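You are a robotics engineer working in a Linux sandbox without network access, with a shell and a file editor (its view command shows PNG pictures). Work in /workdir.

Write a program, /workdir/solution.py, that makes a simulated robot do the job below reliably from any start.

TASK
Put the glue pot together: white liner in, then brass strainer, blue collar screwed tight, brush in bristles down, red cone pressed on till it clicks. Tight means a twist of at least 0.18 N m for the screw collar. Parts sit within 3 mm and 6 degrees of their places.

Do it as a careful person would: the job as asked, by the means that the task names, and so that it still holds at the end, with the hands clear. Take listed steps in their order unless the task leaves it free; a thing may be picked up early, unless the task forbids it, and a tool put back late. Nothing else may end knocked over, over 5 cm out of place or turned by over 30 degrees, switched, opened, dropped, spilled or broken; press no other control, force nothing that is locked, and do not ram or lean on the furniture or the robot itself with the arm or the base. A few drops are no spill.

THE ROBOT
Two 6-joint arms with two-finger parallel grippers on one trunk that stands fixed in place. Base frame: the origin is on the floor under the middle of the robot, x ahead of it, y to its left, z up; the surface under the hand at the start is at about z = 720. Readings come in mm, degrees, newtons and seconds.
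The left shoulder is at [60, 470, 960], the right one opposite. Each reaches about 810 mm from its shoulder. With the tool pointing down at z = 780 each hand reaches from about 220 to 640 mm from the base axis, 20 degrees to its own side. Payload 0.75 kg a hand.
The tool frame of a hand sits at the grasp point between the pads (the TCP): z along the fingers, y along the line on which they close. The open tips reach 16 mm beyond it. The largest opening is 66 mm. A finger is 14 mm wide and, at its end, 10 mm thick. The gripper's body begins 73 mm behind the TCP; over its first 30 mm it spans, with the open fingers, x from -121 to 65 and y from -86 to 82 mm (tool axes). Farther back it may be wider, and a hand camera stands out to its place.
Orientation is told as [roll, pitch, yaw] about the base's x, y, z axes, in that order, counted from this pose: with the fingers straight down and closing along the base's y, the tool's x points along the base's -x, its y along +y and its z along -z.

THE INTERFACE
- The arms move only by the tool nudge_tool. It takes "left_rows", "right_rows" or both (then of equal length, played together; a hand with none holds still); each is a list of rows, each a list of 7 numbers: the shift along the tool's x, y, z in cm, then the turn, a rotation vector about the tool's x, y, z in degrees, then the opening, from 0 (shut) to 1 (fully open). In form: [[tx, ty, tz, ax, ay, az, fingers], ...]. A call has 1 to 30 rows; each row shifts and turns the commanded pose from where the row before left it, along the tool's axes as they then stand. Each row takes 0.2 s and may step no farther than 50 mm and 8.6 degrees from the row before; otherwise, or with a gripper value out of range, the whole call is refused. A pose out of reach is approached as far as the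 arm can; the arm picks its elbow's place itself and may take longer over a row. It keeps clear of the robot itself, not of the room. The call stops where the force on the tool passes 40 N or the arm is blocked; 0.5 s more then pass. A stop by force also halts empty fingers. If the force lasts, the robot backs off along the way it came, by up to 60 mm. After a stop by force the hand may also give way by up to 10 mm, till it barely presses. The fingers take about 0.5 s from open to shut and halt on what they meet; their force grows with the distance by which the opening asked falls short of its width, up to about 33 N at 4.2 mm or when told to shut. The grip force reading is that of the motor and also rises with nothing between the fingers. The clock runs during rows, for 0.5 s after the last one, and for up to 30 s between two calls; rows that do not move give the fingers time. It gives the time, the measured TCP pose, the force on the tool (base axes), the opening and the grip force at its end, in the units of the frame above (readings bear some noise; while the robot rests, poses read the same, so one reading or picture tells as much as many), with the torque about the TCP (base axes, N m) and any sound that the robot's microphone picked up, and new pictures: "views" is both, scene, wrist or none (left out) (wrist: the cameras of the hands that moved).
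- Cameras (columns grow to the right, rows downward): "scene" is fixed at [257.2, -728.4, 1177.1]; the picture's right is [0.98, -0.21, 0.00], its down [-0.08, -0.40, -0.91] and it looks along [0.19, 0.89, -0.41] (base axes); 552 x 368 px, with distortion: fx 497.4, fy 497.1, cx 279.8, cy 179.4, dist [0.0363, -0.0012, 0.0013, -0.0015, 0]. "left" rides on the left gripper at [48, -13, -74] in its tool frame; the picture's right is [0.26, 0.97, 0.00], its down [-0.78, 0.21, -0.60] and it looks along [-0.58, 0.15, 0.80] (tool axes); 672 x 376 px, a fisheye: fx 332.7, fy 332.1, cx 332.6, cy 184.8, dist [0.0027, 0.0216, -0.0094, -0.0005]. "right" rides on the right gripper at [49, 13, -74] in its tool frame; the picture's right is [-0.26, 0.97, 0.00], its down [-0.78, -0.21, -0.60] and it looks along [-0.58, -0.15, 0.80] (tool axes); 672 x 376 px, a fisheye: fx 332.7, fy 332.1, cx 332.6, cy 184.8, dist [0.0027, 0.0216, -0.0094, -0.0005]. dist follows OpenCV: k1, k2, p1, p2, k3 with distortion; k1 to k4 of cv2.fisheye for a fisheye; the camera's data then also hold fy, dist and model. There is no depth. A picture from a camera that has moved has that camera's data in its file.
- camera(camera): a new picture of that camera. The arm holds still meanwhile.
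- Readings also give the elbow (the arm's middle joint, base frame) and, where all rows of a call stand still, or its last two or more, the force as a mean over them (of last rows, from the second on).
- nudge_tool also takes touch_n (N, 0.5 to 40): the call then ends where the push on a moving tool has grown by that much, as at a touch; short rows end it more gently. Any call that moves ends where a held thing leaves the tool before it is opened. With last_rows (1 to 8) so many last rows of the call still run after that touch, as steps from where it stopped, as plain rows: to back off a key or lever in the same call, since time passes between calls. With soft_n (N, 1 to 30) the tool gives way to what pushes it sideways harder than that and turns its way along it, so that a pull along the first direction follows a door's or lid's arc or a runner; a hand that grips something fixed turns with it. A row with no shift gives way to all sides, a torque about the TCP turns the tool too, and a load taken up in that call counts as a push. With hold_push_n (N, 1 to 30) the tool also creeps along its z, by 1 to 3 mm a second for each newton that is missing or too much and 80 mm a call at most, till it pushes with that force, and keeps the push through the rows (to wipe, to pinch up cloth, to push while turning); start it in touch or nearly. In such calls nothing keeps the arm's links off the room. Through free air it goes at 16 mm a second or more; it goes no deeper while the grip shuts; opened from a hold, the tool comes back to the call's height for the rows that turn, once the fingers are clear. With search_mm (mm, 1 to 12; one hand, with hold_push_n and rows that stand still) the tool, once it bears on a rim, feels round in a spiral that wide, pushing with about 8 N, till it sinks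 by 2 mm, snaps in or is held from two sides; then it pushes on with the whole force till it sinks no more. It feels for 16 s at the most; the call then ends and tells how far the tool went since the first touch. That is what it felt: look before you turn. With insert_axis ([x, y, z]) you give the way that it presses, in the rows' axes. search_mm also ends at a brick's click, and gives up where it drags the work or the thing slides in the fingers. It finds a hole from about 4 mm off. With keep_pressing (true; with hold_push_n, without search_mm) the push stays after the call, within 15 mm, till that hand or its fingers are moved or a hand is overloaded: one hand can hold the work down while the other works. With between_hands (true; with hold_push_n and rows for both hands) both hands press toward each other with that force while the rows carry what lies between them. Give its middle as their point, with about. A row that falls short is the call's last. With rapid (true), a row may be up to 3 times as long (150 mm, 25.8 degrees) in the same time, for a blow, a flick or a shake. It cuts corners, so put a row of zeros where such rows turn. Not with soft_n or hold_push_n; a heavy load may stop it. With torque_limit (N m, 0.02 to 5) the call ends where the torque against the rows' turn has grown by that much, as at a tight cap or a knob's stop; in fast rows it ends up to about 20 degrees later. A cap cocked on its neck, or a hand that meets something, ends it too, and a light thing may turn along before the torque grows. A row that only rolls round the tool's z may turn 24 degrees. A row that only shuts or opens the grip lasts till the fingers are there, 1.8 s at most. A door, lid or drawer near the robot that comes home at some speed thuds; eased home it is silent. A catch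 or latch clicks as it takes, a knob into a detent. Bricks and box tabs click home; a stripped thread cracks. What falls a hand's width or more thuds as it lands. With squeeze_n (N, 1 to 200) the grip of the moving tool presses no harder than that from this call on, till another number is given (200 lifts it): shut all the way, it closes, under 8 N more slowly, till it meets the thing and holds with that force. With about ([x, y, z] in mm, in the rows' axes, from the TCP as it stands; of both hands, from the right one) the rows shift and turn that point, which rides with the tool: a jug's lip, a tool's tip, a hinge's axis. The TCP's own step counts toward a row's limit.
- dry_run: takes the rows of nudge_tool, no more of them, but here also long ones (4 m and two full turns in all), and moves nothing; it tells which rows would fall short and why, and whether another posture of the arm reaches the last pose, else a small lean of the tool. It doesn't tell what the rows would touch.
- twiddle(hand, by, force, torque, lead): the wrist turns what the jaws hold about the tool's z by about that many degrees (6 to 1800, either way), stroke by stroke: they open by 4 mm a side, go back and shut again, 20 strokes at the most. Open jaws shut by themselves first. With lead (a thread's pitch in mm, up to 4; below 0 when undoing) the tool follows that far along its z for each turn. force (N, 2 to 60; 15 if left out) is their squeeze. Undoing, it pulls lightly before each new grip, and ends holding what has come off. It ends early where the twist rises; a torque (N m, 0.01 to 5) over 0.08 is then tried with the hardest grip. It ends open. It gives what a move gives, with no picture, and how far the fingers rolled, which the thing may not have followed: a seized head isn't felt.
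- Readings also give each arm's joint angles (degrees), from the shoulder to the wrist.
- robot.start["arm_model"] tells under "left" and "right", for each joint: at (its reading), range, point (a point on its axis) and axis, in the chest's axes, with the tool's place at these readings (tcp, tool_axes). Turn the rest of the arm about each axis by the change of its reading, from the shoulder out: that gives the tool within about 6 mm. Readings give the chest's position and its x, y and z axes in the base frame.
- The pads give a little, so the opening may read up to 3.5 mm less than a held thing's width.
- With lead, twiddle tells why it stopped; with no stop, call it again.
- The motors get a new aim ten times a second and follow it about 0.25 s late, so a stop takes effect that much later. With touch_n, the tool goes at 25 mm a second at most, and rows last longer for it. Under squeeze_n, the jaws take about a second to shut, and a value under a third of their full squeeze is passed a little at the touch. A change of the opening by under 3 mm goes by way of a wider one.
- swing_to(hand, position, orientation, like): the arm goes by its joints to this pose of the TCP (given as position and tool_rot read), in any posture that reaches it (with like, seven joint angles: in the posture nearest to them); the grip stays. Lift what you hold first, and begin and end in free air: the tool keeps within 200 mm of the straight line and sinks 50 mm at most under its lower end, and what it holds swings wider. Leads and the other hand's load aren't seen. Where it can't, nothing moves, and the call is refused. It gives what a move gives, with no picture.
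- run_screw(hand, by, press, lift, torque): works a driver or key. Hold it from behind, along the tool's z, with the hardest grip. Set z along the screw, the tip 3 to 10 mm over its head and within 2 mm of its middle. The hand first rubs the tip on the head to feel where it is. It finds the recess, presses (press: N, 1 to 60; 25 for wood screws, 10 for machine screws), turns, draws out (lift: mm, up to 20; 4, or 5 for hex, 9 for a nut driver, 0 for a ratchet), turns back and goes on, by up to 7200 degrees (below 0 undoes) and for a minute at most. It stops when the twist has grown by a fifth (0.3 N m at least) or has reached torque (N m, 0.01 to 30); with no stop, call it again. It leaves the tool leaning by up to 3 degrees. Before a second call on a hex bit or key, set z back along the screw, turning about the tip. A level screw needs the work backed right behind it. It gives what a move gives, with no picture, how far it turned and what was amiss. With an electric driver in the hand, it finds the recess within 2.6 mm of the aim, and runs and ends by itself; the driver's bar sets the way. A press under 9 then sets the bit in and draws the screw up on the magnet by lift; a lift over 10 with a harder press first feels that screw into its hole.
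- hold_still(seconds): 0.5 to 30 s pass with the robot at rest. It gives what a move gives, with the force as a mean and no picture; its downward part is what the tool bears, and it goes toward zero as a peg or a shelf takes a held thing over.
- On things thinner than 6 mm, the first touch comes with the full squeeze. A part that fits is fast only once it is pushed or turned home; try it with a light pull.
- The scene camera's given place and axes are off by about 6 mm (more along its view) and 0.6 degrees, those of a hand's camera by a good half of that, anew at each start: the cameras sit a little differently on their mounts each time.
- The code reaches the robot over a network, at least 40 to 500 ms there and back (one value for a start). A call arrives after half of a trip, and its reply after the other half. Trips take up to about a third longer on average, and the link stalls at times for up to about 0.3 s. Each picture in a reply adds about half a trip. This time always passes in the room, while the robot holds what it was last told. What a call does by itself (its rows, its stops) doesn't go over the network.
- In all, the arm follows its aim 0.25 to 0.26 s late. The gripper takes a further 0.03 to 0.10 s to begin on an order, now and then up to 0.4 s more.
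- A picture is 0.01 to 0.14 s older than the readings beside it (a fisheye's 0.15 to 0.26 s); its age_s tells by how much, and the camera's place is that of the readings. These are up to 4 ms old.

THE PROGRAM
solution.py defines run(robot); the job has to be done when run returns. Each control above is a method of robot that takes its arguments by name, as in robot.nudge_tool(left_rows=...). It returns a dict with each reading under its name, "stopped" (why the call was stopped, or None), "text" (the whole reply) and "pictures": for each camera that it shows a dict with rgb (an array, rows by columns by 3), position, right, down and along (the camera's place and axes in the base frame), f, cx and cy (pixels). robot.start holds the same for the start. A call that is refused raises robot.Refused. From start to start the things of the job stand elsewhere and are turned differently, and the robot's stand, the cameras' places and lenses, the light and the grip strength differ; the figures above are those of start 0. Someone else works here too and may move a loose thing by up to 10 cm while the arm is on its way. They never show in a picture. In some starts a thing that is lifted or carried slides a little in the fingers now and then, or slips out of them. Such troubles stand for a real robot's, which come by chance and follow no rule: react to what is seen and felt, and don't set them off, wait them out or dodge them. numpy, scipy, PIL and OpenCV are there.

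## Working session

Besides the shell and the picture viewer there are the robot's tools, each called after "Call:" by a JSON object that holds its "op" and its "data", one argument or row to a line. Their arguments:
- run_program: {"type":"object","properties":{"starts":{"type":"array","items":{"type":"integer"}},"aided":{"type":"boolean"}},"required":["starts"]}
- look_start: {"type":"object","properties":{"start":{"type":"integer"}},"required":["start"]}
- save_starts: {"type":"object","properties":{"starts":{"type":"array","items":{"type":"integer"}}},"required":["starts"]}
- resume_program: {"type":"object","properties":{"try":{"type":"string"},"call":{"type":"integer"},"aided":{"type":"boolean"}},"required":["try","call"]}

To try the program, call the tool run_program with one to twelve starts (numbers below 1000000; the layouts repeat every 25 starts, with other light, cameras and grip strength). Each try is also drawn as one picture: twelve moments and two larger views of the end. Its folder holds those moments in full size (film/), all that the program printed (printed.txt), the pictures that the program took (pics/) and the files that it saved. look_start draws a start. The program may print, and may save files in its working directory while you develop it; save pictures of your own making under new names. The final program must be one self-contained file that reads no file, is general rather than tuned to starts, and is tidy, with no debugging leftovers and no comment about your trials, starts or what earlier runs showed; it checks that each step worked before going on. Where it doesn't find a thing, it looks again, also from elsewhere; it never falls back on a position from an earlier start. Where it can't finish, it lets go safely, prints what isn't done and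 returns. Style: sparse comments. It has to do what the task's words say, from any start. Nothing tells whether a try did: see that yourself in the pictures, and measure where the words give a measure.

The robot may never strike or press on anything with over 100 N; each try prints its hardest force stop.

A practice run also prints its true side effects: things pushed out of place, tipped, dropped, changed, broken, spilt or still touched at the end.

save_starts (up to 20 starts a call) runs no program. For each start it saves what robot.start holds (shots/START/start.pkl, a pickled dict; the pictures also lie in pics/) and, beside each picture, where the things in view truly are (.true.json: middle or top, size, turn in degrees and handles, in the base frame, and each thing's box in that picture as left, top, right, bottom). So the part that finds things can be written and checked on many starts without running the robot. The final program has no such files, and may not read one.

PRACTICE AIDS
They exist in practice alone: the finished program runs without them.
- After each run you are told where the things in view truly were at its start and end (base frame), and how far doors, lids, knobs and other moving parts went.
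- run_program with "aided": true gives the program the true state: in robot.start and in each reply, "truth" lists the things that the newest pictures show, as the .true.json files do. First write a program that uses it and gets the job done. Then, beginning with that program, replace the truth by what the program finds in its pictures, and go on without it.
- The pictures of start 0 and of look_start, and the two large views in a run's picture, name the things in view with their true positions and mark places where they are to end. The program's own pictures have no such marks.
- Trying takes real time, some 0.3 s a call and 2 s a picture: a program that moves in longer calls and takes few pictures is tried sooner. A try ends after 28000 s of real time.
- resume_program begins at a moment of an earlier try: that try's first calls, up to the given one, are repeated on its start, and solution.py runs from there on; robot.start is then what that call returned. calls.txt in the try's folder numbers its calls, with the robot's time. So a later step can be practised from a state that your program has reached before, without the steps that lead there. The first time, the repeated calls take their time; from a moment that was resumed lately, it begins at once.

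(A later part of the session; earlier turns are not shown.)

```bash
cd /workdir; ls runs/004_start0 runs/004_start0/pics; head -90 runs/004_start0/printed.txt; head -20 runs/004_start0/calls.txt
```

```text
runs/004_start0:
calls.txt
film
film.png
log.pkl
pics
printed.txt
solution.py

runs/004_start0/pics:
000_left.json
000_left.png
000_right.json
000_right.png
000_scene.json
000_scene.png
029_right.json
029_right.png
033_right.json
033_right.png
037_right.json
037_right.png
040_right.json
040_right.png
044_right.json
044_right.png
048_right.json
048_right.png
052_right.json
052_right.png
055_right.json
055_right.png
061_left.json
061_left.png
064_left.json
064_left.png
068_left.json
068_left.png
071_left.json
071_left.png
075_left.json
075_left.png
079_left.json
079_left.png
dict_keys(['stopped', 'text', 'time', 'left_position', 'left_tool_rot', 'left_wrist_force', 'left_wrist_torque', 'left_opening', 'left_finger_force', 'left_joint angles', 'left_elbow', 'right_position', 'right_tool_rot', 'right_wrist_force', 'right_wrist_torque', 'right_opening', 'right_finger_force', 'right_joint angles', 'right_elbow', 'chest position', 'chest axes', 'truth', 'pictures', 'arm_model'])
['Refused', 'start']
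null t=0.8 cmd [ 364. -205. 1023.] err [ 1.   0.9 -1. ] rot [-0.1  0.3  0. ] F [5.  4.5 3.4] T [-0.15, 0.09, -0.03] op 65.9 None
time: 0.8
left_position: [337.0, 109.9, 1022.2]
left_tool_rot: [0.6, 0.4, 0.0]
left_wrist_force: [2.5, -3.2, 2.1]
left_wrist_torque: [0.16, 0.07, -0.01]
left_opening: 65.9
left_finger_force: 0.2
left_joint angles: [52.5, 19.7, 0.0, 70.5, -0.1, 90.7, 52.4]
left_elbow: [156.5, 347.4, 1224.9]
right_position: [365.0, -204.1, 1022.0]
right_tool_rot: [-0.1, 0.3, 0.0]
right_wrist_force: [5.0, 4.5, 3.4]
right_wrist_torque: [-0.15, 0.09, -0.03]
right_opening: 65.9
right_finger_force: 0.1
right_joint angles: [41.0, 9.3, 0.0, 85.5, 0.2, 85.6, 40.9]
right_elbow: [138.8, -399.9, 1248.3]
right joints allow a turn about the tool's z of: [130.0, -210.0]
chest position: [0.1, 0.2, 960.1]
chest axes: [[1.0, 0.0, 0.0], [0.0, 1.0, 0.0], [0.0, 0.0, 1.0]]
null t=1.7 cmd [ 364. -205. 1023.] err [ 1.2  0.8 -1.2] rot [-0.1  0.3  0. ] F [3.3 3.4 2.2] T [-0.05, 0.1, 0.02] op 65.9 None
null t=2.6 cmd [ 364. -205. 1023.] err [ 1.1  0.7 -1.3] rot [-0.2  0.3  0. ] F [3.8 3.6 1.6] T [0.0, 0.11, 0.02] op 65.9 None
x+1 t=3.5 cmd [ 365. -205. 1023.] err [ 0.   0.6 -1.3] rot [-0.2  0.3  0. ] F [2.9 2.5 0.8] T [-0.04, 0.08, 0.03] op 65.9 None
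x+1 t=4.3 cmd [ 366. -205. 1023.] err [-1.   0.6 -1.4] rot [-0.2  0.3  0. ] F [1.3 0.8 0.4] T [-0.03, 0.07, 0.0] op 65.9 None
x+1 t=5.2 cmd [ 367. -205. 1023.] err [-2.   0.6 -1.4] rot [-0.2  0.3  0. ] F [0.7 0.7 0.2] T [-0.03, 0.04, -0.03] op 65.9 None
x+1 t=6.1 cmd [ 368. -205. 1023.] err [-2.9  0.6 -1.3] rot [-0.2  0.3  0. ] F [-3.4 -3.1 -2.1] T [0.03, 0.01, -0.04] op 65.9 None
x+1 t=7.0 cmd [ 369. -205. 1023.] err [-3.7  0.6 -1.1] rot [-0.1  0.3  0. ] F [-4.5 -3.2 -4.4] T [0.06, -0.03, -0.04] op 65.9 None
x-1 t=7.8 cmd [ 368. -205. 1023.] err [-2.5  0.6 -0.9] rot [-0.1  0.2  0. ] F [-4.3 -2.6 -2.9] T [0.09, 0.0, -0.03] op 65.9 None
x-1 t=8.7 cmd [ 367. -205. 1023.] err [-1.4  0.7 -0.7] rot [-0.1  0.2  0. ] F [-1.5  1.  -0.6] T [-0.03, 0.1, -0.03] op 65.9 None
x-1 t=9.6 cmd [ 366. -205. 1023.] err [-0.4  0.7 -0.8] rot [-0.1  0.2  0. ] F [2.6 2.1 1.9] T [-0.06, 0.13, -0.01] op 65.9 None
x-1 t=10.4 cmd [ 365. -205. 1023.] err [ 0.6  0.7 -0.9] rot [-0.1  0.2  0. ] F [2.4 2.5 2.3] T [-0.08, 0.16, 0.01] op 65.9 None
x-1 t=11.3 cmd [ 364. -205. 1023.] err [ 1.5  0.6 -1. ] rot [-0.1  0.2  0. ] F [4.4 3.7 3.4] T [-0.13, 0.12, 0.0] op 65.9 None
x-1 t=12.2 cmd [ 363. -205. 1023.] err [ 1.9  1.1 -1.1] rot [-0.1  0.2  0. ] F [5.  3.8 3. ] T [-0.03, 0.07, 0.02] op 65.9 None
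x-1 t=13.0 cmd [ 362. -205. 1023.] err [ 2.2  0.7 -2.3] rot [-0.3  0.4  0. ] F [6.3 5.  2.3] T [-0.06, 0.11, -0.01] op 65.9 None
x-1 t=13.9 cmd [ 361. -205. 1023.] err [ 1.5  1.4 -3.1] rot [-0.4  0.5  0. ] F [6.8 5.4 2.7] T [-0.1, 0.17, -0.01] op 65.9 None
z-1 t=14.8 cmd [ 361. -205. 1022.] err [ 0.6  1.7 -3.4] rot [-0.4  0.6  0. ] F [5.9 6.  2.5] T [-0.12, 0.19, 0.04] op 65.9 None
z-1 t=15.6 cmd [ 361. -205. 1021.] err [ 0.2  1.5 -4.2] rot [-0.5  0.6  0. ] F [6.4 5.2 2.7] T [-0.11, 0.19, 0.03] op 65.9 None
z-1 t=16.5 cmd [ 361. -205. 1020.] err [ 0.4  1.4 -4.1] rot [-0.4  0.5  0. ] F [5.7 5.2 3.3] T [-0.14, 0.2, -0.03] op 65.9 None
z-1 t=17.4 cmd [ 361. -205. 1019.] err [ 0.3  1.3 -3.3] rot [-0.4  0.5  0. ] F [5.6 5.3 3.3] T [-0.09, 0.18, -0.01] op 65.9 None
z-1 t=18.2 cmd [ 361. -205. 1018.] err [ 0.3  1.5 -3.3] rot [-0.4  0.5  0. ] F [5.8 5.8 2.7] T [-0.15, 0.21, 0.0] op 65.9 None
park t=20.8 cmd [ 330.  330. 1020.] err [ 0.2 -0.8 -4.3] rot [0.1 0.7 0.1] F [ 7.  -3.8  2.4] T [0.12, 0.1, 0.03] op 65.9 None
up t=21.6 cmd [ 361. -205. 1018.] err [ 0.   1.1 -3.6] rot [-0.4  0.5  0. ] F [4.5 4.8 2.7] T [-0.07, 0.12, -0.01] op 65.9 None
over t=23.5 cmd [ 444. -239.  900.] err [-2.5  1.5  6.5] rot [ 0.4 -0.5  0.1] F [0.2 1.2 2.3] T [-0.15, 0.15, 0.03] op 65.9 None
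screw collar t=25.0 cmd [ 444. -239.  850.] err [1.2 1.5 6.5] rot [ 0.4 -0.6  0.1] F [1.4 0.7 2.6] T [-0.1, 0.16, 0.0] op 65.9 None
up t=26.1 cmd [ 444. -239.  900.] err [ -4.3  -1.5 -15.4] rot [-0.8  1.6  0.1] F [-1.7 -0.4 -4.8] T [0.09, -0.2, 0.02] op 65.9 None
over t=27.0 cmd [ 444. -239.  900.] err [ -4.5  -1.7 -14.8] rot [-0.8  1.6  0.1] F [-1.2 -1.  -5.3] T [0.09, -0.18, -0.01] op 65.9 None
screw collar t=29.1 cmd [ 444. -239.  795.] err [1.8 2.8 7.3] rot [ 0.5 -0.6  0.1] F [1.7 0.9 3. ] T [-0.15, 0.21, 0.04] op 65.9 None
up t=30.8 cmd [ 444. -239.  900.] err [ -3.5  -0.6 -16.1] rot [-0.8  1.6  0.1] F [-0.7 -0.4 -4.4] T [0.1, -0.18, 0.0] op 65.9 None
over t=32.3 cmd [ 533. -221.  900.] err [-3.1  0.9  2.9] rot [0.2 0.  0. ] F [-11.2  -5.2  -1.1] T [0.03, -0.12, -0.03] op 65.9 None
cone cap t=33.7 cmd [ 533. -221.  867.] err [0.6 2.8 7.9] rot [ 0.4 -0.4  0. ] F [3.3 2.3 3.5] T [-0.12, 0.19, 0.0] op 65.9 None
up t=34.9 cmd [ 533. -221.  900.] err [ -3.4   0.7 -11.6] rot [-0.6  1.5  0. ] F [-4.3 -1.8 -5. ] T [0.04, -0.16, -0.02] op 65.9 None
over t=35.8 cmd [ 533. -221.  900.] err [ -3.2   0.7 -11.2] rot [-0.6  1.4  0. ] F [-4.7 -2.3 -3.9] T [0.05, -0.17, -0.04] op 65.9 None
cone cap t=37.6 cmd [ 533. -221.  812.] err [3.3 3.7 8.4] rot [ 0.4 -0.5  0. ] F [2.9 1.1 2.4] T [-0.15, 0.18, -0.02] op 65.9 None
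up t=39.1 cmd [ 533. -221.  900.] err [ -4.5  -0.3 -21.7] rot [-0.9  2.1  0.1] F [-1.4 -0.4 -3.9] T [0.1, -0.19, -0.01] op 65.9 None
over t=41.2 cmd [457. -91. 900.] err [0.2 0.9 4.5] rot [ 0.1 -0.1  0.1] F [-11.1 -10.4  -2.4] T [0.15, -0.08, 0.02] op 65.9 None
glue pot t=42.5 cmd [457. -91. 888.] err [1.4 2.3 8.9] rot [ 0.4 -0.4  0.1] F [3.1 3.2 3.9] T [-0.15, 0.15, 0.02] op 65.9 None
up t=43.5 cmd [457. -91. 900.] err [-0.5  0.2 -1.3] rot [-0.2  0.2  0.1] F [-8.3 -9.  -2.3] T [0.17, -0.13, 0.04] op 65.9 None
over t=44.3 cmd [457. -91. 900.] err [-0.6  0.2 -1. ] rot [-0.2  0.3  0.1] F [-7.9 -8.4 -2.9] T [0.15, -0.13, -0.03] op 65.9 None
glue pot t=46.0 cmd [457. -91. 833.] err [1.7 3.1 7.2] rot [ 0.4 -0.4  0. ] F [1.6 2.1 3.5] T [-0.13, 0.2, 0.03] op 65.9 None
up t=47.3 cmd [457. -91. 900.] err [ -3.9  -2.3 -21.4] rot [-1.6  1.7  0. ] F [-1.4 -0.5 -4.4] T [0.15, -0.07, 0.01] op 65.9 None
over t=48.7 cmd [397. -91. 900.] err [  1.5  -0.4 -14.5] rot [-1.3  1.1  0. ] F [ 8.2  9.2 -1.1] T [-0.12, 0.16, 0.01] op 65.9 None
glue pot t=50.4 cmd [397. -91. 833.] err [2.9 1.4 7.2] rot [ 0.4 -0.5  0. ] F [1.8 1.8 2.7] T [-0.13, 0.18, -0.02] op 65.9 None
up t=51.7 cmd [397. -91. 900.] err [ -3.2  -2.7 -17.3] rot [-1.6  1.4  0. ] F [ 0.2 -1.6 -4.6] T [0.14, -0.1, 0.01] op 65.9 None
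over t=53.2 cmd [497. -91. 900.] err [-0.9  0.5  2.4] rot [0. 0. 0.] F [-12.7 -11.4  -2.8] T [0.08, -0.07, -0.03] op 65.9 None
glue pot t=54.7 cmd [497. -91. 858.] err [0.2 0.7 3.6] rot [ 0.  -0.1  0. ] F [5.7 4.6 2.9] T [-0.16, 0.14, 0.0] op 65.9 None
park t=57.8 cmd [ 360. -300. 1000.] err [ 0.8  2.4 -2.4] rot [-0.1  0.3  0.1] F [6.  4.4 0.9] T [0.09, -0.23, -0.01] op 65.9 None
up t=58.7 cmd [ 330.  330. 1020.] err [-1.3  0.8 -3. ] rot [-0.5  0.5  0.1] F [ 1.9 -1.2 -1.1] T [0.03, 0.0, 0.05] op 65.9 None
over t=61.6 cmd [526. 185. 900.] err [-3.4  3.5  1.1] rot [-0.6  0.3  0. ] F [-10.5   6.5  -1.9] T [-0.13, -0.11, -0.02] op 65.9 None
liner t=62.8 cmd [526. 185. 881.] err [-0.8 -0.2  4. ] rot [-0.8 -0.1 -0. ] F [-0.4  1.7  2.6] T [0.08, 0.14, -0.02] op 65.9 None
up t=63.8 cmd [526. 185. 900.] err [-2.2 -0.4 -3.8] rot [-0.4  0.6  0.1] F [-9.3  6.  -1.5] T [-0.11, -0.13, -0.05] op 65.9 None
over t=64.6 cmd [526. 185. 900.] err [-2.1 -1.  -3.1] rot [-0.5  0.6  0. ] F [-9.3  6.5 -2. ] T [-0.13, -0.12, -0.02] op 65.9 None
liner t=66.3 cmd [526. 185. 826.] err [ 1.8 -3.2  7.9] rot [-0.9 -0.2  0.2] F [ 2.2 -1.5  3.5] T [0.07, 0.13, 0.04] op 65.9 None
up t=67.7 cmd [526. 185. 900.] err [ -4.5   0.3 -20.1] rot [ 0.6  2.2 -0.1] F [ 0.2 -0.3 -3.5] T [-0.06, -0.1, 0.04] op 65.9 None
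over t=69.1 cmd [539.  60. 900.] err [-6.5 60.1  0.5] rot [-0.4  0.6  0. ] F [-5.8  4.5  1.4] T [-0.12, -0.07, -0.03] op 65.9 None
strainer t=70.4 cmd [539.  60. 880.] err [ -8.5  60.6 -17.1] rot [0.5 1.8 0.1] F [ 13.2 -10.1  -0.5] T [0.07, 0.17, -0.01] op 65.9 None
up t=71.3 cmd [539.  60. 900.] err [-6.6 59.1  1.7] rot [-0.5  0.4 -0.1] F [-4.3  3.7  1.5] T [-0.13, -0.07, -0.03] op 65.9 None
over t=72.2 cmd [539.  60. 900.] err [-6.2 58.7  2.6] rot [-0.6  0.3 -0.1] F [-3.9  3.4  0.7] T [-0.16, -0.1, 0.01] op 65.9 None
strainer t=73.9 cmd [539.  60. 825.] err [-10.2  59.9 -18.9] rot [0.6 1.8 0.1] F [ 15.5 -11.3  -1.7] T [0.08, 0.13, -0.04] op 65.9 None
up t=75.3 cmd [539.  60. 900.] err [-7.7 57.7  1.3] rot [-0.4  0.4 -0.1] F [-4.2  3.5  0.7] T [-0.04, -0.07, -0.02] op 65.9 None
over t=77.2 cmd [414.  47. 924.] err [ -5.   59.4 -13.6] rot [ 0.7  1.4 -0. ] F [ 7.6 -8.1 -0.4] T [0.05, 0.14, 0.02] op 65.9 None
pot brush t=78.5 cmd [414.  47. 924.] err [ -6.6  60.3 -13.6] rot [0.8 1.4 0.1] F [ 7.3 -7.2 -1.6] T [0.08, 0.14, 0.02] op 65.9 None
up t=79.4 cmd [414.  47. 924.] err [ -6.6  60.2 -13.5] rot [0.8 1.4 0.1] F [ 6.4 -5.5 -0.6] T [0.05, 0.13, -0.01] op 65.9 None
over t=80.3 cmd [414.  47. 900.] err [-4.5 58.1  0.3] rot [-0.3  0.3  0.1] F [ 4.2 -3.2  3. ] T [0.07, 0.11, 0.02] op 65.9 None
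pot brush t=81.7 cmd [414.  47. 869.] err [-3.9 57.3  6.5] rot [-0.9 -0.3  0.1] F [ 1.8 -1.7  2.1] T [0.12, 0.16, -0.02] op 65.9 None
1 0.8 s nudge_tool
2 1.7 s nudge_tool
3 2.6 s nudge_tool
4 3.5 s nudge_tool
5 4.3 s nudge_tool
6 5.2 s nudge_tool
7 6.1 s nudge_tool
8 7.0 s nudge_tool
9 7.8 s nudge_tool
10 8.7 s nudge_tool
11 9.6 s nudge_tool
12 10.4 s nudge_tool
13 11.3 s nudge_tool
14 12.2 s nudge_tool
15 13.0 s nudge_tool
16 13.9 s nudge_tool
17 14.8 s nudge_tool
18 15.6 s nudge_tool
19 16.5 s nudge_tool
20 17.4 s nudge_tool
```

View /workdir/runs/004_start0/film.png

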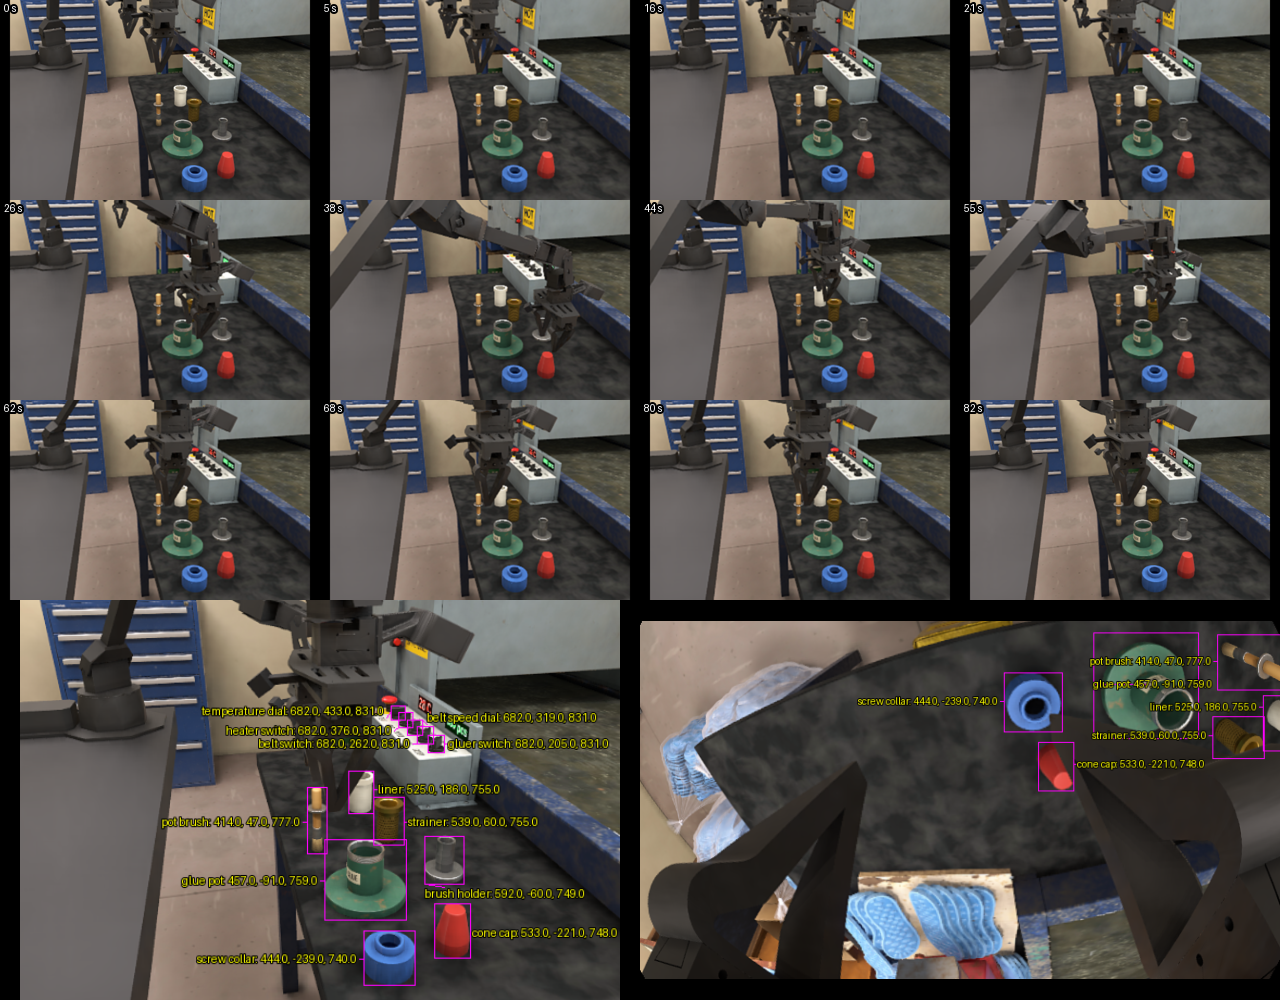

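```bash
cd /workdir; python3 - <<'E'
import pickle,cv2,numpy as np
L=pickle.load(open('runs/004_start0/log.pkl','rb'))
for l in L:
    if l['r']['time'] in (69.1,): print(l['r']['text'])
ims=[l['r']['pictures'][l['h']]['rgb'][:,:,::-1] for l in L if l['r'].get('pictures')]
print(len(ims))
cv2.imwrite('dev/a.png',np.vstack([np.hstack(ims[i*2:i*2+2]) for i in range(4)]))
cv2.imwrite('dev/b.png',np.vstack([np.hstack(ims[8+i*2:8+i*2+2]) for i in range(3)]))
E
```

```text
time: 69.1
left_position: [532.5, 120.1, 900.5]
left_tool_rot: [-0.4, 0.6, 0.0]
left_wrist_force: [-5.8, 4.5, 1.4]
left_wrist_torque: [-0.12, -0.07, -0.03]
left_opening: 65.9
left_finger_force: 0.1
left_joint angles: [36.3, 63.3, 0.0, 15.3, 0.7, 101.6, 36.4]
left_elbow: [298.7, 293.7, 1040.0]
left hand out of reach, approached as far as the arm can: row 4 (row 4: the arm is stretched; short by 18.0 mm and 0.0 degrees)
right_position: [358.7, -299.8, 997.7]
right_tool_rot: [-0.2, 0.6, 0.0]
right_wrist_force: [3.0, 2.7, -0.8]
right_wrist_torque: [0.04, -0.1, -0.02]
right_opening: 65.9
right_finger_force: 0.0
right_joint angles: [29.6, -1.3, 0.0, 103.5, 0.2, 78.4, 29.5]
right_elbow: [106.3, -442.2, 1260.1]
left joints allow a turn about the tool's z of: [210.0, -130.0]
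chest position: [0.1, 0.2, 960.1]
chest axes: [[1.0, 0.0, 0.0], [0.0, 1.0, 0.0], [0.0, 0.0, 1.0]]
14
```

View /workdir/dev/a.png

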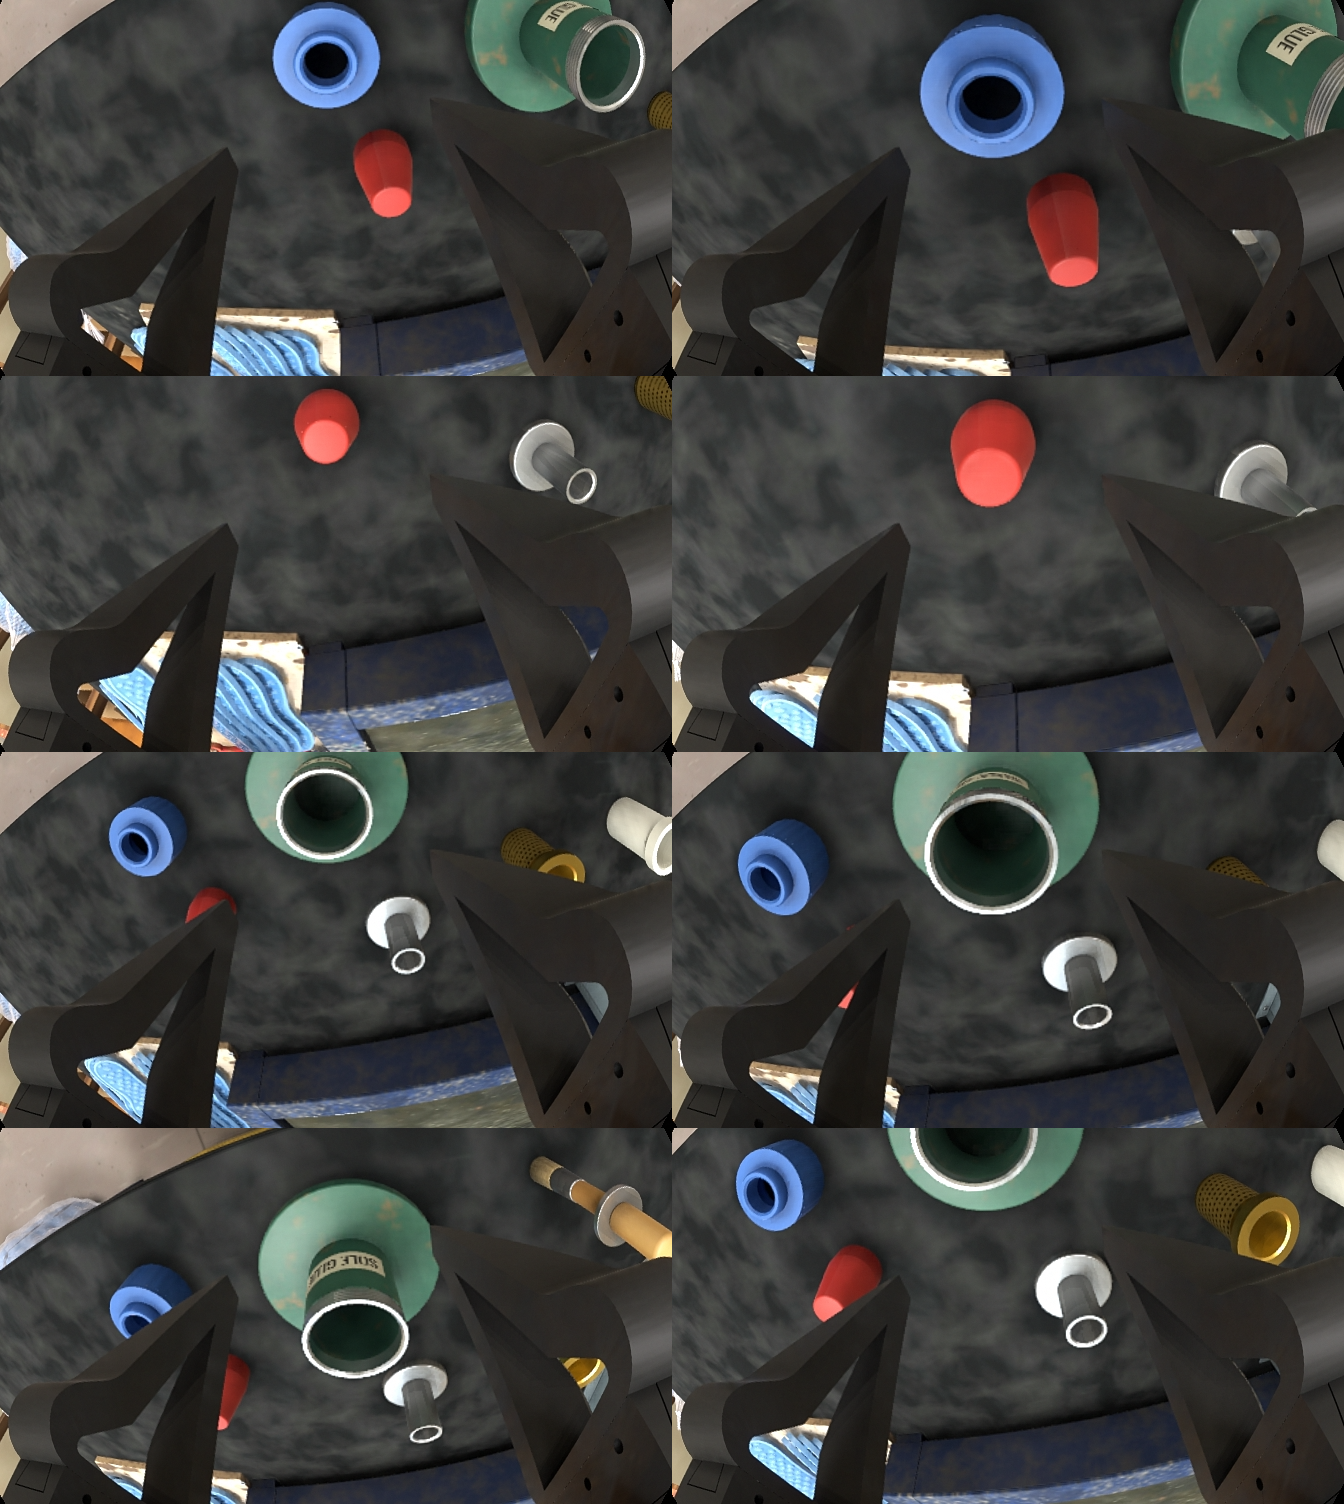

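View /workdir/dev/b.png

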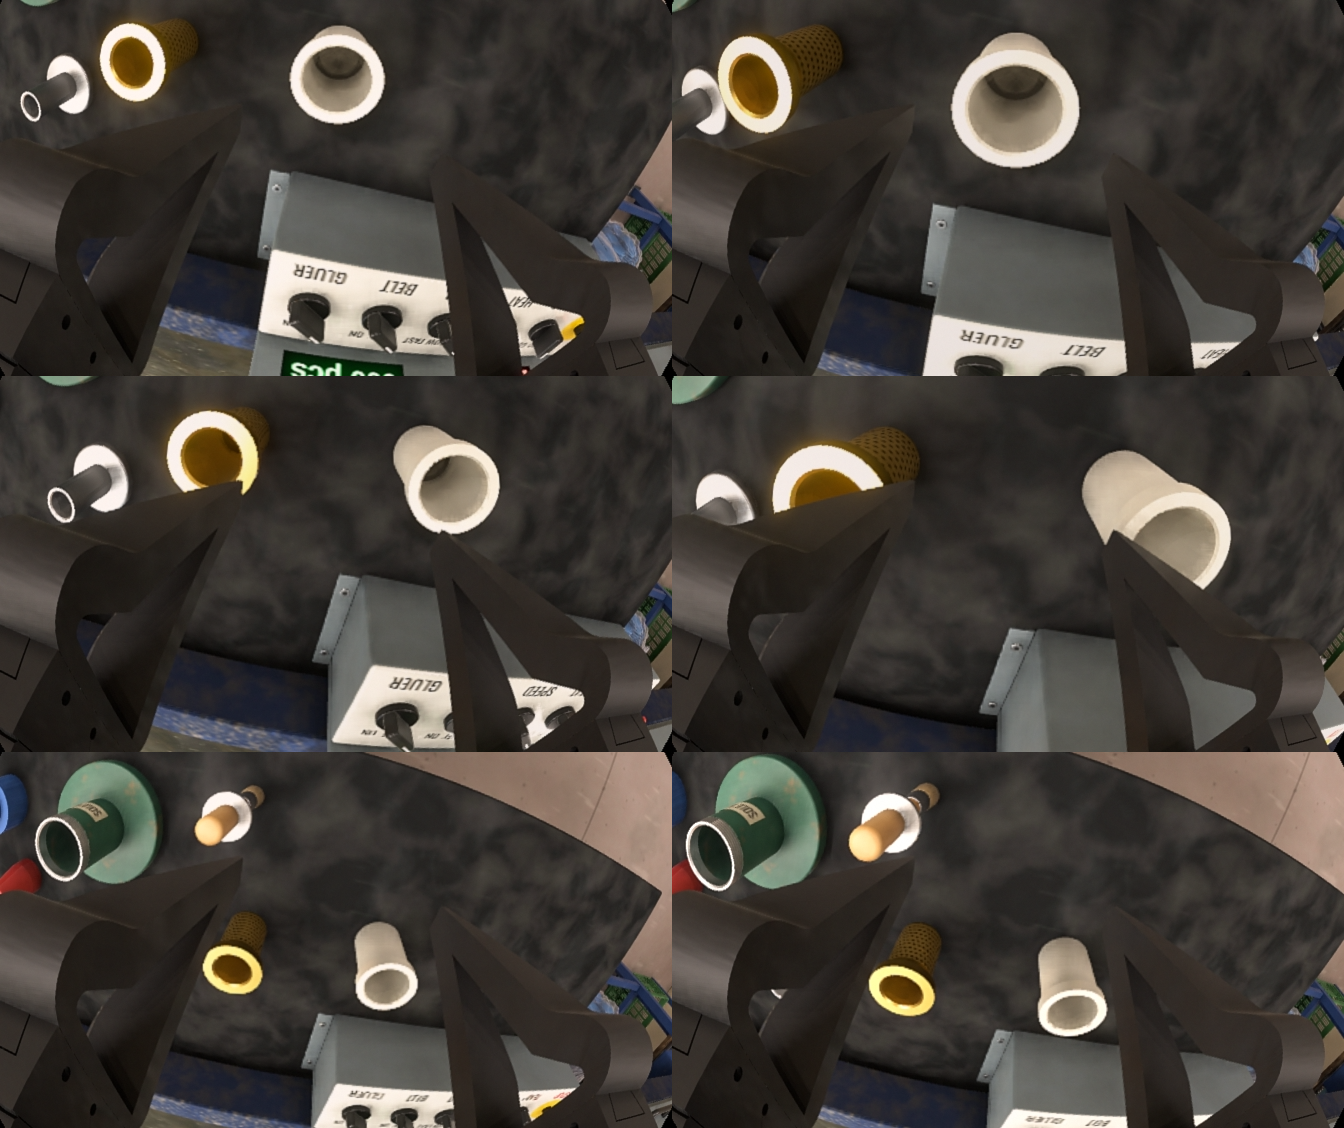

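```bash
cd /workdir; cat > dev/truth.py <<'E'
import json,pickle,numpy as np
NAMES={'glue pot':'pot','liner':'liner','strainer':'strainer','pot brush':'brush','screw collar':'collar','cone cap':'cone','brush holder':'holder'}
def start_truth(s):
    T={}
    for cam in ['scene','left','right']:
        for t in json.load(open(f'/workdir/shots/{s}/pics/000_{cam}.true.json'))['things']:
            T[NAMES.get(t['name'],t['name'])]=t
    return T
def start(s): return pickle.load(open(f'/workdir/shots/{s}/start.pkl','rb'))
E
cd dev; python3 - <<'E'
from truth import *
for s in range(25):
    T=start_truth(s)
    d=lambda n:[int(np.hypot(T[n]['centre'][0]-60,T[n]['centre'][1]-y)) for y in (470,-470)]
    p=d('pot')
    print(s,'pot',p,*[f"{n} {d(n)} {'LR'[int(np.argmin(np.maximum(d(n),p)))]}{min(np.maximum(d(n),p))}" for n in ['liner','strainer','collar','brush','cone']])
m=start(0)['arm_model']['left'];P=np.array(m['point']);print([np.linalg.norm(P[a]-P[b]) for a,b in [(1,3),(3,4),(3,5),(5,6)]],np.linalg.norm(P[5]-m['tcp']))
E
```

```text
0 pot [687, 548] liner [546, 803] L687 strainer [630, 714] L687 collar [806, 448] R548 brush [551, 626] R626 cone [837, 534] R548
1 pot [527, 586] liner [544, 751] L544 strainer [449, 788] L527 collar [675, 603] R603 brush [638, 450] R586 cone [697, 478] R586
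2 pot [508, 662] liner [423, 808] L508 strainer [545, 863] L545 collar [708, 539] R662 brush [757, 618] R662 cone [623, 605] L623
3 pot [537, 675] liner [575, 811] L575 strainer [437, 827] L537 collar [607, 561] L607 brush [677, 673] R675 cone [720, 582] R675
4 pot [578, 650] liner [506, 749] L578 strainer [618, 827] L618 collar [714, 500] R650 brush [766, 560] R650 cone [727, 682] R682
5 pot [570, 738] liner [407, 703] L570 strainer [704, 422] L704 collar [518, 577] L570 brush [668, 531] L668 cone [577, 494] L577
6 pot [513, 654] liner [397, 857] L513 strainer [542, 830] L542 collar [649, 567] L649 brush [670, 691] L670 cone [750, 529] R654
7 pot [452, 757] liner [524, 899] L524 strainer [593, 656] L593 collar [669, 499] L669 brush [711, 626] L711 cone [573, 576] L573
8 pot [688, 583] liner [516, 778] L688 strainer [653, 754] L688 collar [861, 485] R583 brush [568, 724] L688 cone [786, 671] R671
9 pot [600, 696] liner [668, 837] L668 strainer [590, 872] L600 collar [753, 544] R696 brush [457, 844] L600 cone [803, 666] R696
10 pot [546, 633] liner [432, 782] L546 strainer [544, 796] L546 collar [730, 501] R633 brush [778, 598] R633 cone [623, 523] L623
11 pot [633, 506] liner [502, 749] L633 strainer [574, 652] L633 collar [759, 411] R506 brush [704, 591] R591 cone [849, 495] R506
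12 pot [626, 617] liner [524, 756] L626 strainer [590, 846] L626 collar [801, 483] R617 brush [737, 695] R695 cone [832, 596] R617
13 pot [593, 663] liner [439, 805] L593 strainer [606, 822] L606 collar [740, 476] R663 brush [518, 748] L593 cone [851, 591] R663
14 pot [493, 626] liner [494, 809] L494 strainer [536, 733] L536 collar [682, 441] R626 brush [402, 746] L493 cone [648, 557] R626
15 pot [622, 596] liner [631, 798] L631 strainer [511, 704] L622 collar [710, 483] R596 brush [811, 481] R596 cone [857, 605] R605
16 pot [591, 668] liner [490, 853] L591 strainer [780, 636] R668 collar [632, 522] L632 brush [609, 840] L609 cone [795, 542] R668
17 pot [542, 624] liner [572, 792] L572 strainer [482, 816] L542 collar [728, 427] R624 brush [705, 565] R624 cone [791, 558] R624
18 pot [745, 611] liner [577, 765] L745 strainer [578, 593] R611 collar [471, 750] L745 brush [479, 632] R632 cone [707, 481] R611
19 pot [683, 601] liner [571, 710] L683 strainer [554, 811] L683 collar [805, 540] R601 brush [827, 678] R678 cone [930, 605] R605
20 pot [452, 684] liner [362, 827] L452 strainer [320, 902] L452 collar [524, 557] L524 brush [616, 491] L616 cone [644, 640] L644
21 pot [573, 616] liner [491, 804] L573 strainer [426, 712] L573 collar [724, 448] R616 brush [807, 546] R616 cone [607, 740] L607
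22 pot [520, 622] liner [385, 732] L520 strainer [444, 868] L520 collar [652, 485] R622 brush [572, 490] L572 cone [471, 746] L520
23 pot [648, 474] liner [420, 647] R647 strainer [563, 632] R632 collar [785, 348] R474 brush [852, 452] R474 cone [775, 501] R501
24 pot [676, 567] liner [536, 760] L676 strainer [620, 693] L676 collar [553, 638] R638 brush [639, 787] L676 cone [749, 471] R567
[np.float64(305.883948581811), np.float64(199.97322320750845), np.float64(299.9599139885195), np.float64(104.71112643840672)] 199.72005407569867
```

```bash
cd /workdir/dev; cat > kin.py <<'E'
import numpy as np
from scipy.spatial.transform import Rotation as Rot
DOWN=np.diag([-1.,1,-1])
def toolR(rpy): return Rot.from_euler('xyz',rpy,degrees=True).as_matrix()@DOWN
def rv(v): return Rot.from_rotvec(v,degrees=True).as_matrix()
class Chain:
    def __init__(s,start,h):
        m=start['arm_model'][h];k=[0,1,3,4,5,6]
        s.at=np.array(m['at'])[k];s.pt=np.array(m['point'])[k]+[0,0,960];s.ax=np.array(m['axis'])[k];s.ax/=np.linalg.norm(s.ax,axis=1)[:,None]
        s.tcp=np.array(m['tcp'])+[0,0,960];s.R=Rot.from_matrix(np.array(m['tool_axes']).T).as_matrix()
    def fk(s,q,jac=False):
        R=np.eye(3);t=np.zeros(3);A=[];P=[]
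        for i in range(6):
            A.append(R@s.ax[i]);P.append(R@s.pt[i]+t)
            Ri=rv(s.ax[i]*(q[i]-s.at[i]));t=t+R@(s.pt[i]-Ri@s.pt[i]);R=R@Ri
        p=R@s.tcp+t;Rt=R@s.R
        if not jac:return p,Rt
        A=np.array(A);J=np.vstack([np.cross(A,p-np.array(P)).T*np.pi/180,A.T])
        return p,Rt,J
    def ik(s,p,R,q):
        q=np.array(q,float)
        for i in range(30):
            pp,RR,J=s.fk(q,True);e=np.r_[p-pp,Rot.from_matrix(R@RR.T).as_rotvec(degrees=True)]
            if np.abs(e).max()<1e-3:break
            d=np.linalg.solve(J.T@J+1e-3*np.eye(6),J.T@e);q+=d*min(1,15/np.abs(d).max())
        return q
def Q(r,h): return np.array(r[h+'_joint angles'])[[0,1,3,4,5,6]]
E
python3 - <<'E'
from kin import *; from truth import *
np.set_printoptions(suppress=True,precision=2,linewidth=200)
L=pickle.load(open('../runs/004_start0/log.pkl','rb'));st=start(0)
C={h:Chain(st,h) for h in('left','right')};pq={h:Q(st,h) for h in C}
for l in L[20:56]:
    h=l['h'];r=l['r'];q=Q(r,h);p,R=C[h].fk(q)
    qm=C[h].ik(np.array(r[h+'_position']),toolR(r[h+'_tool_rot']),q);qc=C[h].ik(l['cp'],l['cR'],q)
    print(h[0],'fkerr',p-r[h+'_position'],'q',q.round(),'dq',(qm-pq[h]).round(1),'qm-qc',qm-qc);pq[h]=qm
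E
```

```text
r fkerr [-0.34  0.14 -0.06] q [42.  9. 87.  0. 84. 41.] dq [ 0.5 -0.2  1.8 -0.  -1.6  0.5] qm-qc [ 0.12  0.73 -0.35  0.03  0.26  0.11]
l fkerr [-0.45 -0.15 -0.24] q [ 27.  -9. 109.   0.  81.  27.] dq [-25.1 -28.8  38.4   0.4  -9.6 -25. ] qm-qc [-0.04  0.67  0.15  0.24 -0.15  0.02]
r fkerr [-0.16  0.44  0.42] q [42.  9. 87.  0. 84. 41.] dq [-0.  -0.1  0.2 -0.  -0.1 -0. ] qm-qc [ 0.1   0.64 -0.17  0.03  0.17  0.1 ]
r fkerr [ 0.04 -0.2  -0.19] q [31. 22. 90.  0. 68. 31.] dq [-10.1  12.6   2.8   0.1 -16.7 -10.3] qm-qc [ 0.29 -1.1   0.43  0.09  0.04  0.16]
r fkerr [-0.01  0.16 -0.21] q [31. 26. 93.  0. 60. 31.] dq [-0.2  4.6  3.  -0.  -7.7 -0.2] qm-qc [ 0.07 -0.72 -0.18  0.04  0.18 -0.05]
r fkerr [-0.28 -0.3  -0.42] q [31. 24. 90.  0. 67. 31.] dq [-0.  -2.  -2.7  0.1  7.2 -0.1] qm-qc [ 0.06  1.49  0.8   0.15 -0.5  -0.11]
r fkerr [0.22 0.08 0.23] q [31. 24. 90.  0. 67. 31.] dq [-0.  -0.1  0.  -0.   0.1 -0. ] qm-qc [ 0.05  1.39  0.83  0.15 -0.44 -0.12]
r fkerr [ 0.07  0.16 -0.2 ] q [31. 32. 95.  0. 52. 31.] dq [  0.1   7.8   4.7   0.  -15.1   0.1] qm-qc [ 0.13 -0.79 -0.26  0.15  0.28 -0.06]
r fkerr [ 0.06 -0.14 -0.18] q [31. 24. 90.  0. 67. 31.] dq [-0.  -7.5 -5.  -0.  15.1 -0. ] qm-qc [ 0.1   1.74  0.52  0.15 -0.48 -0.07]
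r fkerr [-0.46  0.44 -0.23] q [28. 39. 60.  0. 80. 28.] dq [ -3.2  14.9 -29.7   0.   12.9  -3. ] qm-qc [ 0.17 -0.77  0.83  0.18 -0.15  0.14]
r fkerr [-0.02 -0.33 -0.58] q [28. 41. 62.  0. 76. 28.] dq [-0.   2.   1.8 -0.  -4.3 -0. ] qm-qc [ 0.17 -0.48 -0.68  0.17  0.61  0.13]
r fkerr [ 0.19 -0.22 -0.2 ] q [28. 41. 60.  0. 80. 28.] dq [-0.   0.  -2.6  0.   4.8  0. ] qm-qc [ 0.17  1.25 -0.    0.17  0.36  0.13]
r fkerr [ 0.39 -0.01 -0.1 ] q [28. 41. 60.  0. 80. 28.] dq [ 0.  -0.1  0.  -0.  -0.1  0. ] qm-qc [0.18 1.2  0.01 0.13 0.31 0.15]
r fkerr [-0.33  0.    0.2 ] q [28. 46. 65.  0. 69. 28.] dq [ -0.    4.4   5.3   0.  -11.9  -0.1] qm-qc [ 0.14 -0.18 -1.37  0.13  0.92  0.09]
r fkerr [0.21 0.2  0.32] q [28. 42. 60.  0. 80. 28.] dq [-0.  -3.6 -4.7  0.1 11.2 -0.1] qm-qc [ 0.13  1.98  0.64  0.19 -0.34 -0.02]
r fkerr [0.07 0.13 0.29] q [44. 44. 52.  0. 84. 44.] dq [15.8  1.7 -8.2 -0.2  4.1 15.9] qm-qc [ 0.05 -0.06 -0.75  0.    0.67 -0.05]
r fkerr [ 0.24  0.04 -0.18] q [44. 44. 53.  0. 82. 44.] dq [ 0.   0.3  0.8  0.  -1.6  0. ] qm-qc [ 0.07 -0.16 -1.41  0.01  1.01 -0.04]
r fkerr [-0.2  -0.1   0.09] q [44. 44. 52.  0. 84. 44.] dq [-0.  -0.  -0.3 -0.   1.2 -0. ] qm-qc [ 0.05  0.26 -0.22 -0.01  0.25 -0.05]
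r fkerr [ 0.18 -0.31  0.31] q [44. 44. 52.  0. 84. 44.] dq [-0.   0.  -0.1  0.1  0.2 -0. ] qm-qc [ 0.04  0.3  -0.36  0.06  0.41 -0.07]
r fkerr [ 0.68 -0.54  0.55] q [44. 47. 58.  0. 74. 44.] dq [ 0.1  3.1  5.6 -0.  -9.6  0.2] qm-qc [ 0.11 -0.16 -1.12  0.01  0.72  0.1 ]
r fkerr [ 0.06  0.23 -0.24] q [44. 46. 54.  0. 83. 44.] dq [-0.  -1.6 -4.5  0.   9.  -0. ] qm-qc [ 0.1   1.88  0.68  0.02 -0.22  0.07]
r fkerr [ 0.16  0.06 -0.34] q [48. 36. 70.  0. 76. 48.] dq [ 4.4 -9.6 16.2 -0.1 -7.2  4.5] qm-qc [-0.14  2.24 -1.06 -0.05  0.53 -0.14]
r fkerr [-0.36  0.58 -0.12] q [48. 38. 75.  0. 66. 48.] dq [ 0.   2.1  5.4 -0.1 -9.8  0.1] qm-qc [-0.1  -0.46 -0.65 -0.12  0.48 -0.05]
r fkerr [ 0.19 -0.22 -0.17] q [48. 36. 71.  0. 75. 48.] dq [ 0.2 -2.6 -3.9  0.1  9.3  0.1] qm-qc [ 0.07  1.71  0.45 -0.02 -0.03  0.06]
r fkerr [ 0.61  0.04 -0.17] q [41. 55. 32.  0. 93. 41.] dq [ -7.4  18.7 -38.6   0.   17.7  -7.4] qm-qc [ 0.1  -0.12 -0.23  0.    0.35  0.1 ]
r fkerr [-0.28  0.03 -0.08] q [41. 55. 39.  0. 86. 41.] dq [-0.   0.5  6.8 -0.1 -7.4 -0. ] qm-qc [ 0.06  0.02 -0.73 -0.07  0.63  0.07]
r fkerr [-0.08  0.17  0.12] q [ 30.  -1. 103.   0.  78.  30.] dq [-11.2 -55.8  63.8   0.1  -7.6 -11.3] qm-qc [ 0.24  0.64 -0.28  0.06 -0.04  0.13]
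l fkerr [0.11 0.16 0.12] q [ 27. -10. 109.   1.  81.  27.] dq [-0.4 -0.7  0.5  0.4 -0.2 -0.5] qm-qc [-0.47 -0.05  0.64  0.68 -0.37 -0.47]
l fkerr [-0.31 -0.13 -0.12] q [31. 42. 56.  1. 82. 31.] dq [  4.1  51.7 -52.8  -0.    0.9   4. ] qm-qc [-0.37 -1.35  2.26  0.68 -0.96 -0.47]
l fkerr [ 0.01 -0.4   0.15] q [31. 43. 57.  1. 79. 31.] dq [ 0.2  1.3  0.6 -0.  -2.4  0.2] qm-qc [-0.17 -0.79  0.68  0.64 -0.39 -0.29]
l fkerr [-0.34 -0.27 -0.72] q [31. 43. 55.  1. 82. 31.] dq [ 0.1 -0.  -2.1  0.   3.   0.2] qm-qc [-0.08 -0.03  0.79  0.66 -0.45 -0.07]
l fkerr [-0.02  0.07 -0.39] q [31. 43. 55.  1. 82. 31.] dq [ 0.   0.  -0.2  0.1  0.1 -0.1] qm-qc [-0.07  0.01  0.59  0.75 -0.34 -0.16]
l fkerr [ 0.21 -0.14  0.33] q [31. 47. 60.  1. 73. 31.] dq [ 0.   3.9  5.1 -0.1 -9.9  0.1] qm-qc [-0.05 -0.36 -0.89  0.69  0.61 -0.06]
l fkerr [0.22 0.08 0.06] q [31. 45. 55.  1. 82. 31.] dq [ 0.  -2.1 -5.1 -0.1 10.  -0.2] qm-qc [-0.01  1.81  0.57  0.64 -0.19 -0.22]
l fkerr [ 0.21 -0.23  0.7 ] q [ 36.  63.  15.   1. 102.  36.] dq [  4.9  18.  -38.6   0.1  18.7   5.2] qm-qc [-4.25 -1.17  0.77  0.69  2.37 -4.11]
l fkerr [-0.25 -0.25 -0.08] q [36. 62. 25.  1. 95. 36.] dq [ 0.1 -1.2  9.7 -0.  -7.   0.1] qm-qc [-4.19  0.92  0.49  0.67  5.1  -4.06]
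```

```bash
cd /workdir; cat dev/kin.py > solution.py; cat >> solution.py <<'E'
import pickle
LOG=[]
def save(name='log.pkl'): pickle.dump(LOG,open(name,'wb'))
SH={'left':np.array([60,470.,960]),'right':np.array([60,-470.,960])}
def pose_R(h,p,tilt,yaw=None):
    d=np.array(p)-SH[h];az=np.degrees(np.arctan2(d[1],d[0])) if yaw is None else yaw
    return rv([0,0,az])@rv([0,-tilt,0])@DOWN
class Arm:
    def __init__(s,robot,h):
        s.robot=robot;s.h=h;s.take(robot.start);s.cp=s.p.copy();s.cR=s.R.copy();s.g=1.0
    def take(s,r):
        s.r=r;s.p=np.array(r[s.h+'_position']);s.R=toolR(r[s.h+'_tool_rot']);s.F=np.array(r[s.h+'_wrist_force'])
    def rows(s,p,R,step=25,g=None,hold=0):
        g=s.g if g is None else g
        d=p-s.cp;v=Rot.from_matrix(s.cR.T@R).as_rotvec(degrees=True)
        n=int(max(1,np.ceil(np.linalg.norm(d)/step),np.ceil(np.linalg.norm(v)/8)))
        rows=[];Rc=s.cR
        for i in range(n):
            rows.append([*(Rc.T@d/n/10),*(v/n),g]);Rc=Rc@rv(v/n)
        return [[float(x) for x in r] for r in rows]+[[0,0,0,0,0,0,g]]*hold
    def go(s,p,R=None,step=25,g=None,hold=0,tag='',**kw):
        p=np.array(p,float);R=s.cR if R is None else R
        rows=s.rows(p,R,step,g,hold)
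        if g is not None:s.g=g
        r=s.robot.nudge_tool(**{s.h+'_rows':rows},**kw)
        s.cp=p;s.cR=R;s.take(r)
        LOG.append(dict(tag=tag,h=s.h,cp=p,cR=R,r=dict(r)))
        extra=[l for l in r['text'].split('\n') if not l.startswith(('left_','right_','chest','time')) and 'joints allow' not in l]
        print(f"{tag} t={r['time']} cmd {np.round(p,1)} err {np.round(s.p-p,1)} rot {np.round(Rot.from_matrix(s.R@R.T).as_rotvec(degrees=True),1)} F {s.F} op {r[s.h+'_opening']} {r[s.h+'_finger_force']} {r['stopped']} {extra}")
        return r
def run(robot):
    T={t['name']:t for t in robot.start['truth']}
    L=Arm(robot,'left');Rr=Arm(robot,'right')
    L.go([330,330,1020],DOWN,tag='park')
    def look(A,n,tilt,back,z,yaw=None):
        t=T[n];c=np.array([*t['centre'][:2],z]);R=pose_R(A.h,c,tilt,yaw)
        u=-R[:,0]*[1,1,0];u/=np.linalg.norm(u);p=c-u*back
        A.go([A.cp[0],A.cp[1],max(A.cp[2],900)],tag='up')
        A.go([p[0],p[1],900],R,tag='over')
        A.go(p,R,tag=n,views='wrist',hold=2)
    look(Rr,'screw collar',30,55,775)
    look(Rr,'screw collar',45,60,770)
    look(Rr,'cone cap',40,50,785,yaw=60)
    look(Rr,'glue pot',35,65,805,yaw=20)
    look(Rr,'glue pot',15,60,830,yaw=20)
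    look(Rr,'glue pot',20,90,850)
    Rr.go([Rr.cp[0],Rr.cp[1],920]);Rr.go([360,-300,1000],DOWN,tag='park')
    look(L,'liner',40,55,785)
    look(L,'liner',20,30,815)
    look(L,'pot brush',40,60,800)
    look(L,'pot brush',20,40,835)
    look(L,'strainer',40,55,800,yaw=-20)
    look(L,'strainer',25,20,825)
    L.go([L.cp[0],L.cp[1],920]);L.go([330,330,1020],DOWN,tag='park')
    look(Rr,'glue pot',0,0,840)
    Rr.go(Rr.cp-[0,0,30],views='wrist');Rr.go(Rr.cp-[0,0,32],views='wrist',step=10)
    Rr.go(Rr.cp,g=0,hold=2,views='both')
    r=robot.hold_still(seconds=1);print(r['text'])
    for i in range(4): r=Rr.go(Rr.cp+[0,0,12],step=4,hold=3,views='scene');print([t for t in r['truth'] if t['name']=='glue pot'])
    for i in range(4): r=Rr.go(Rr.cp-[0,0,12],step=4,hold=3)
    Rr.go(Rr.cp,g=1,hold=2,views='both');Rr.go(Rr.cp+[0,0,100])
    save()
E
```

```text
(no output)
```

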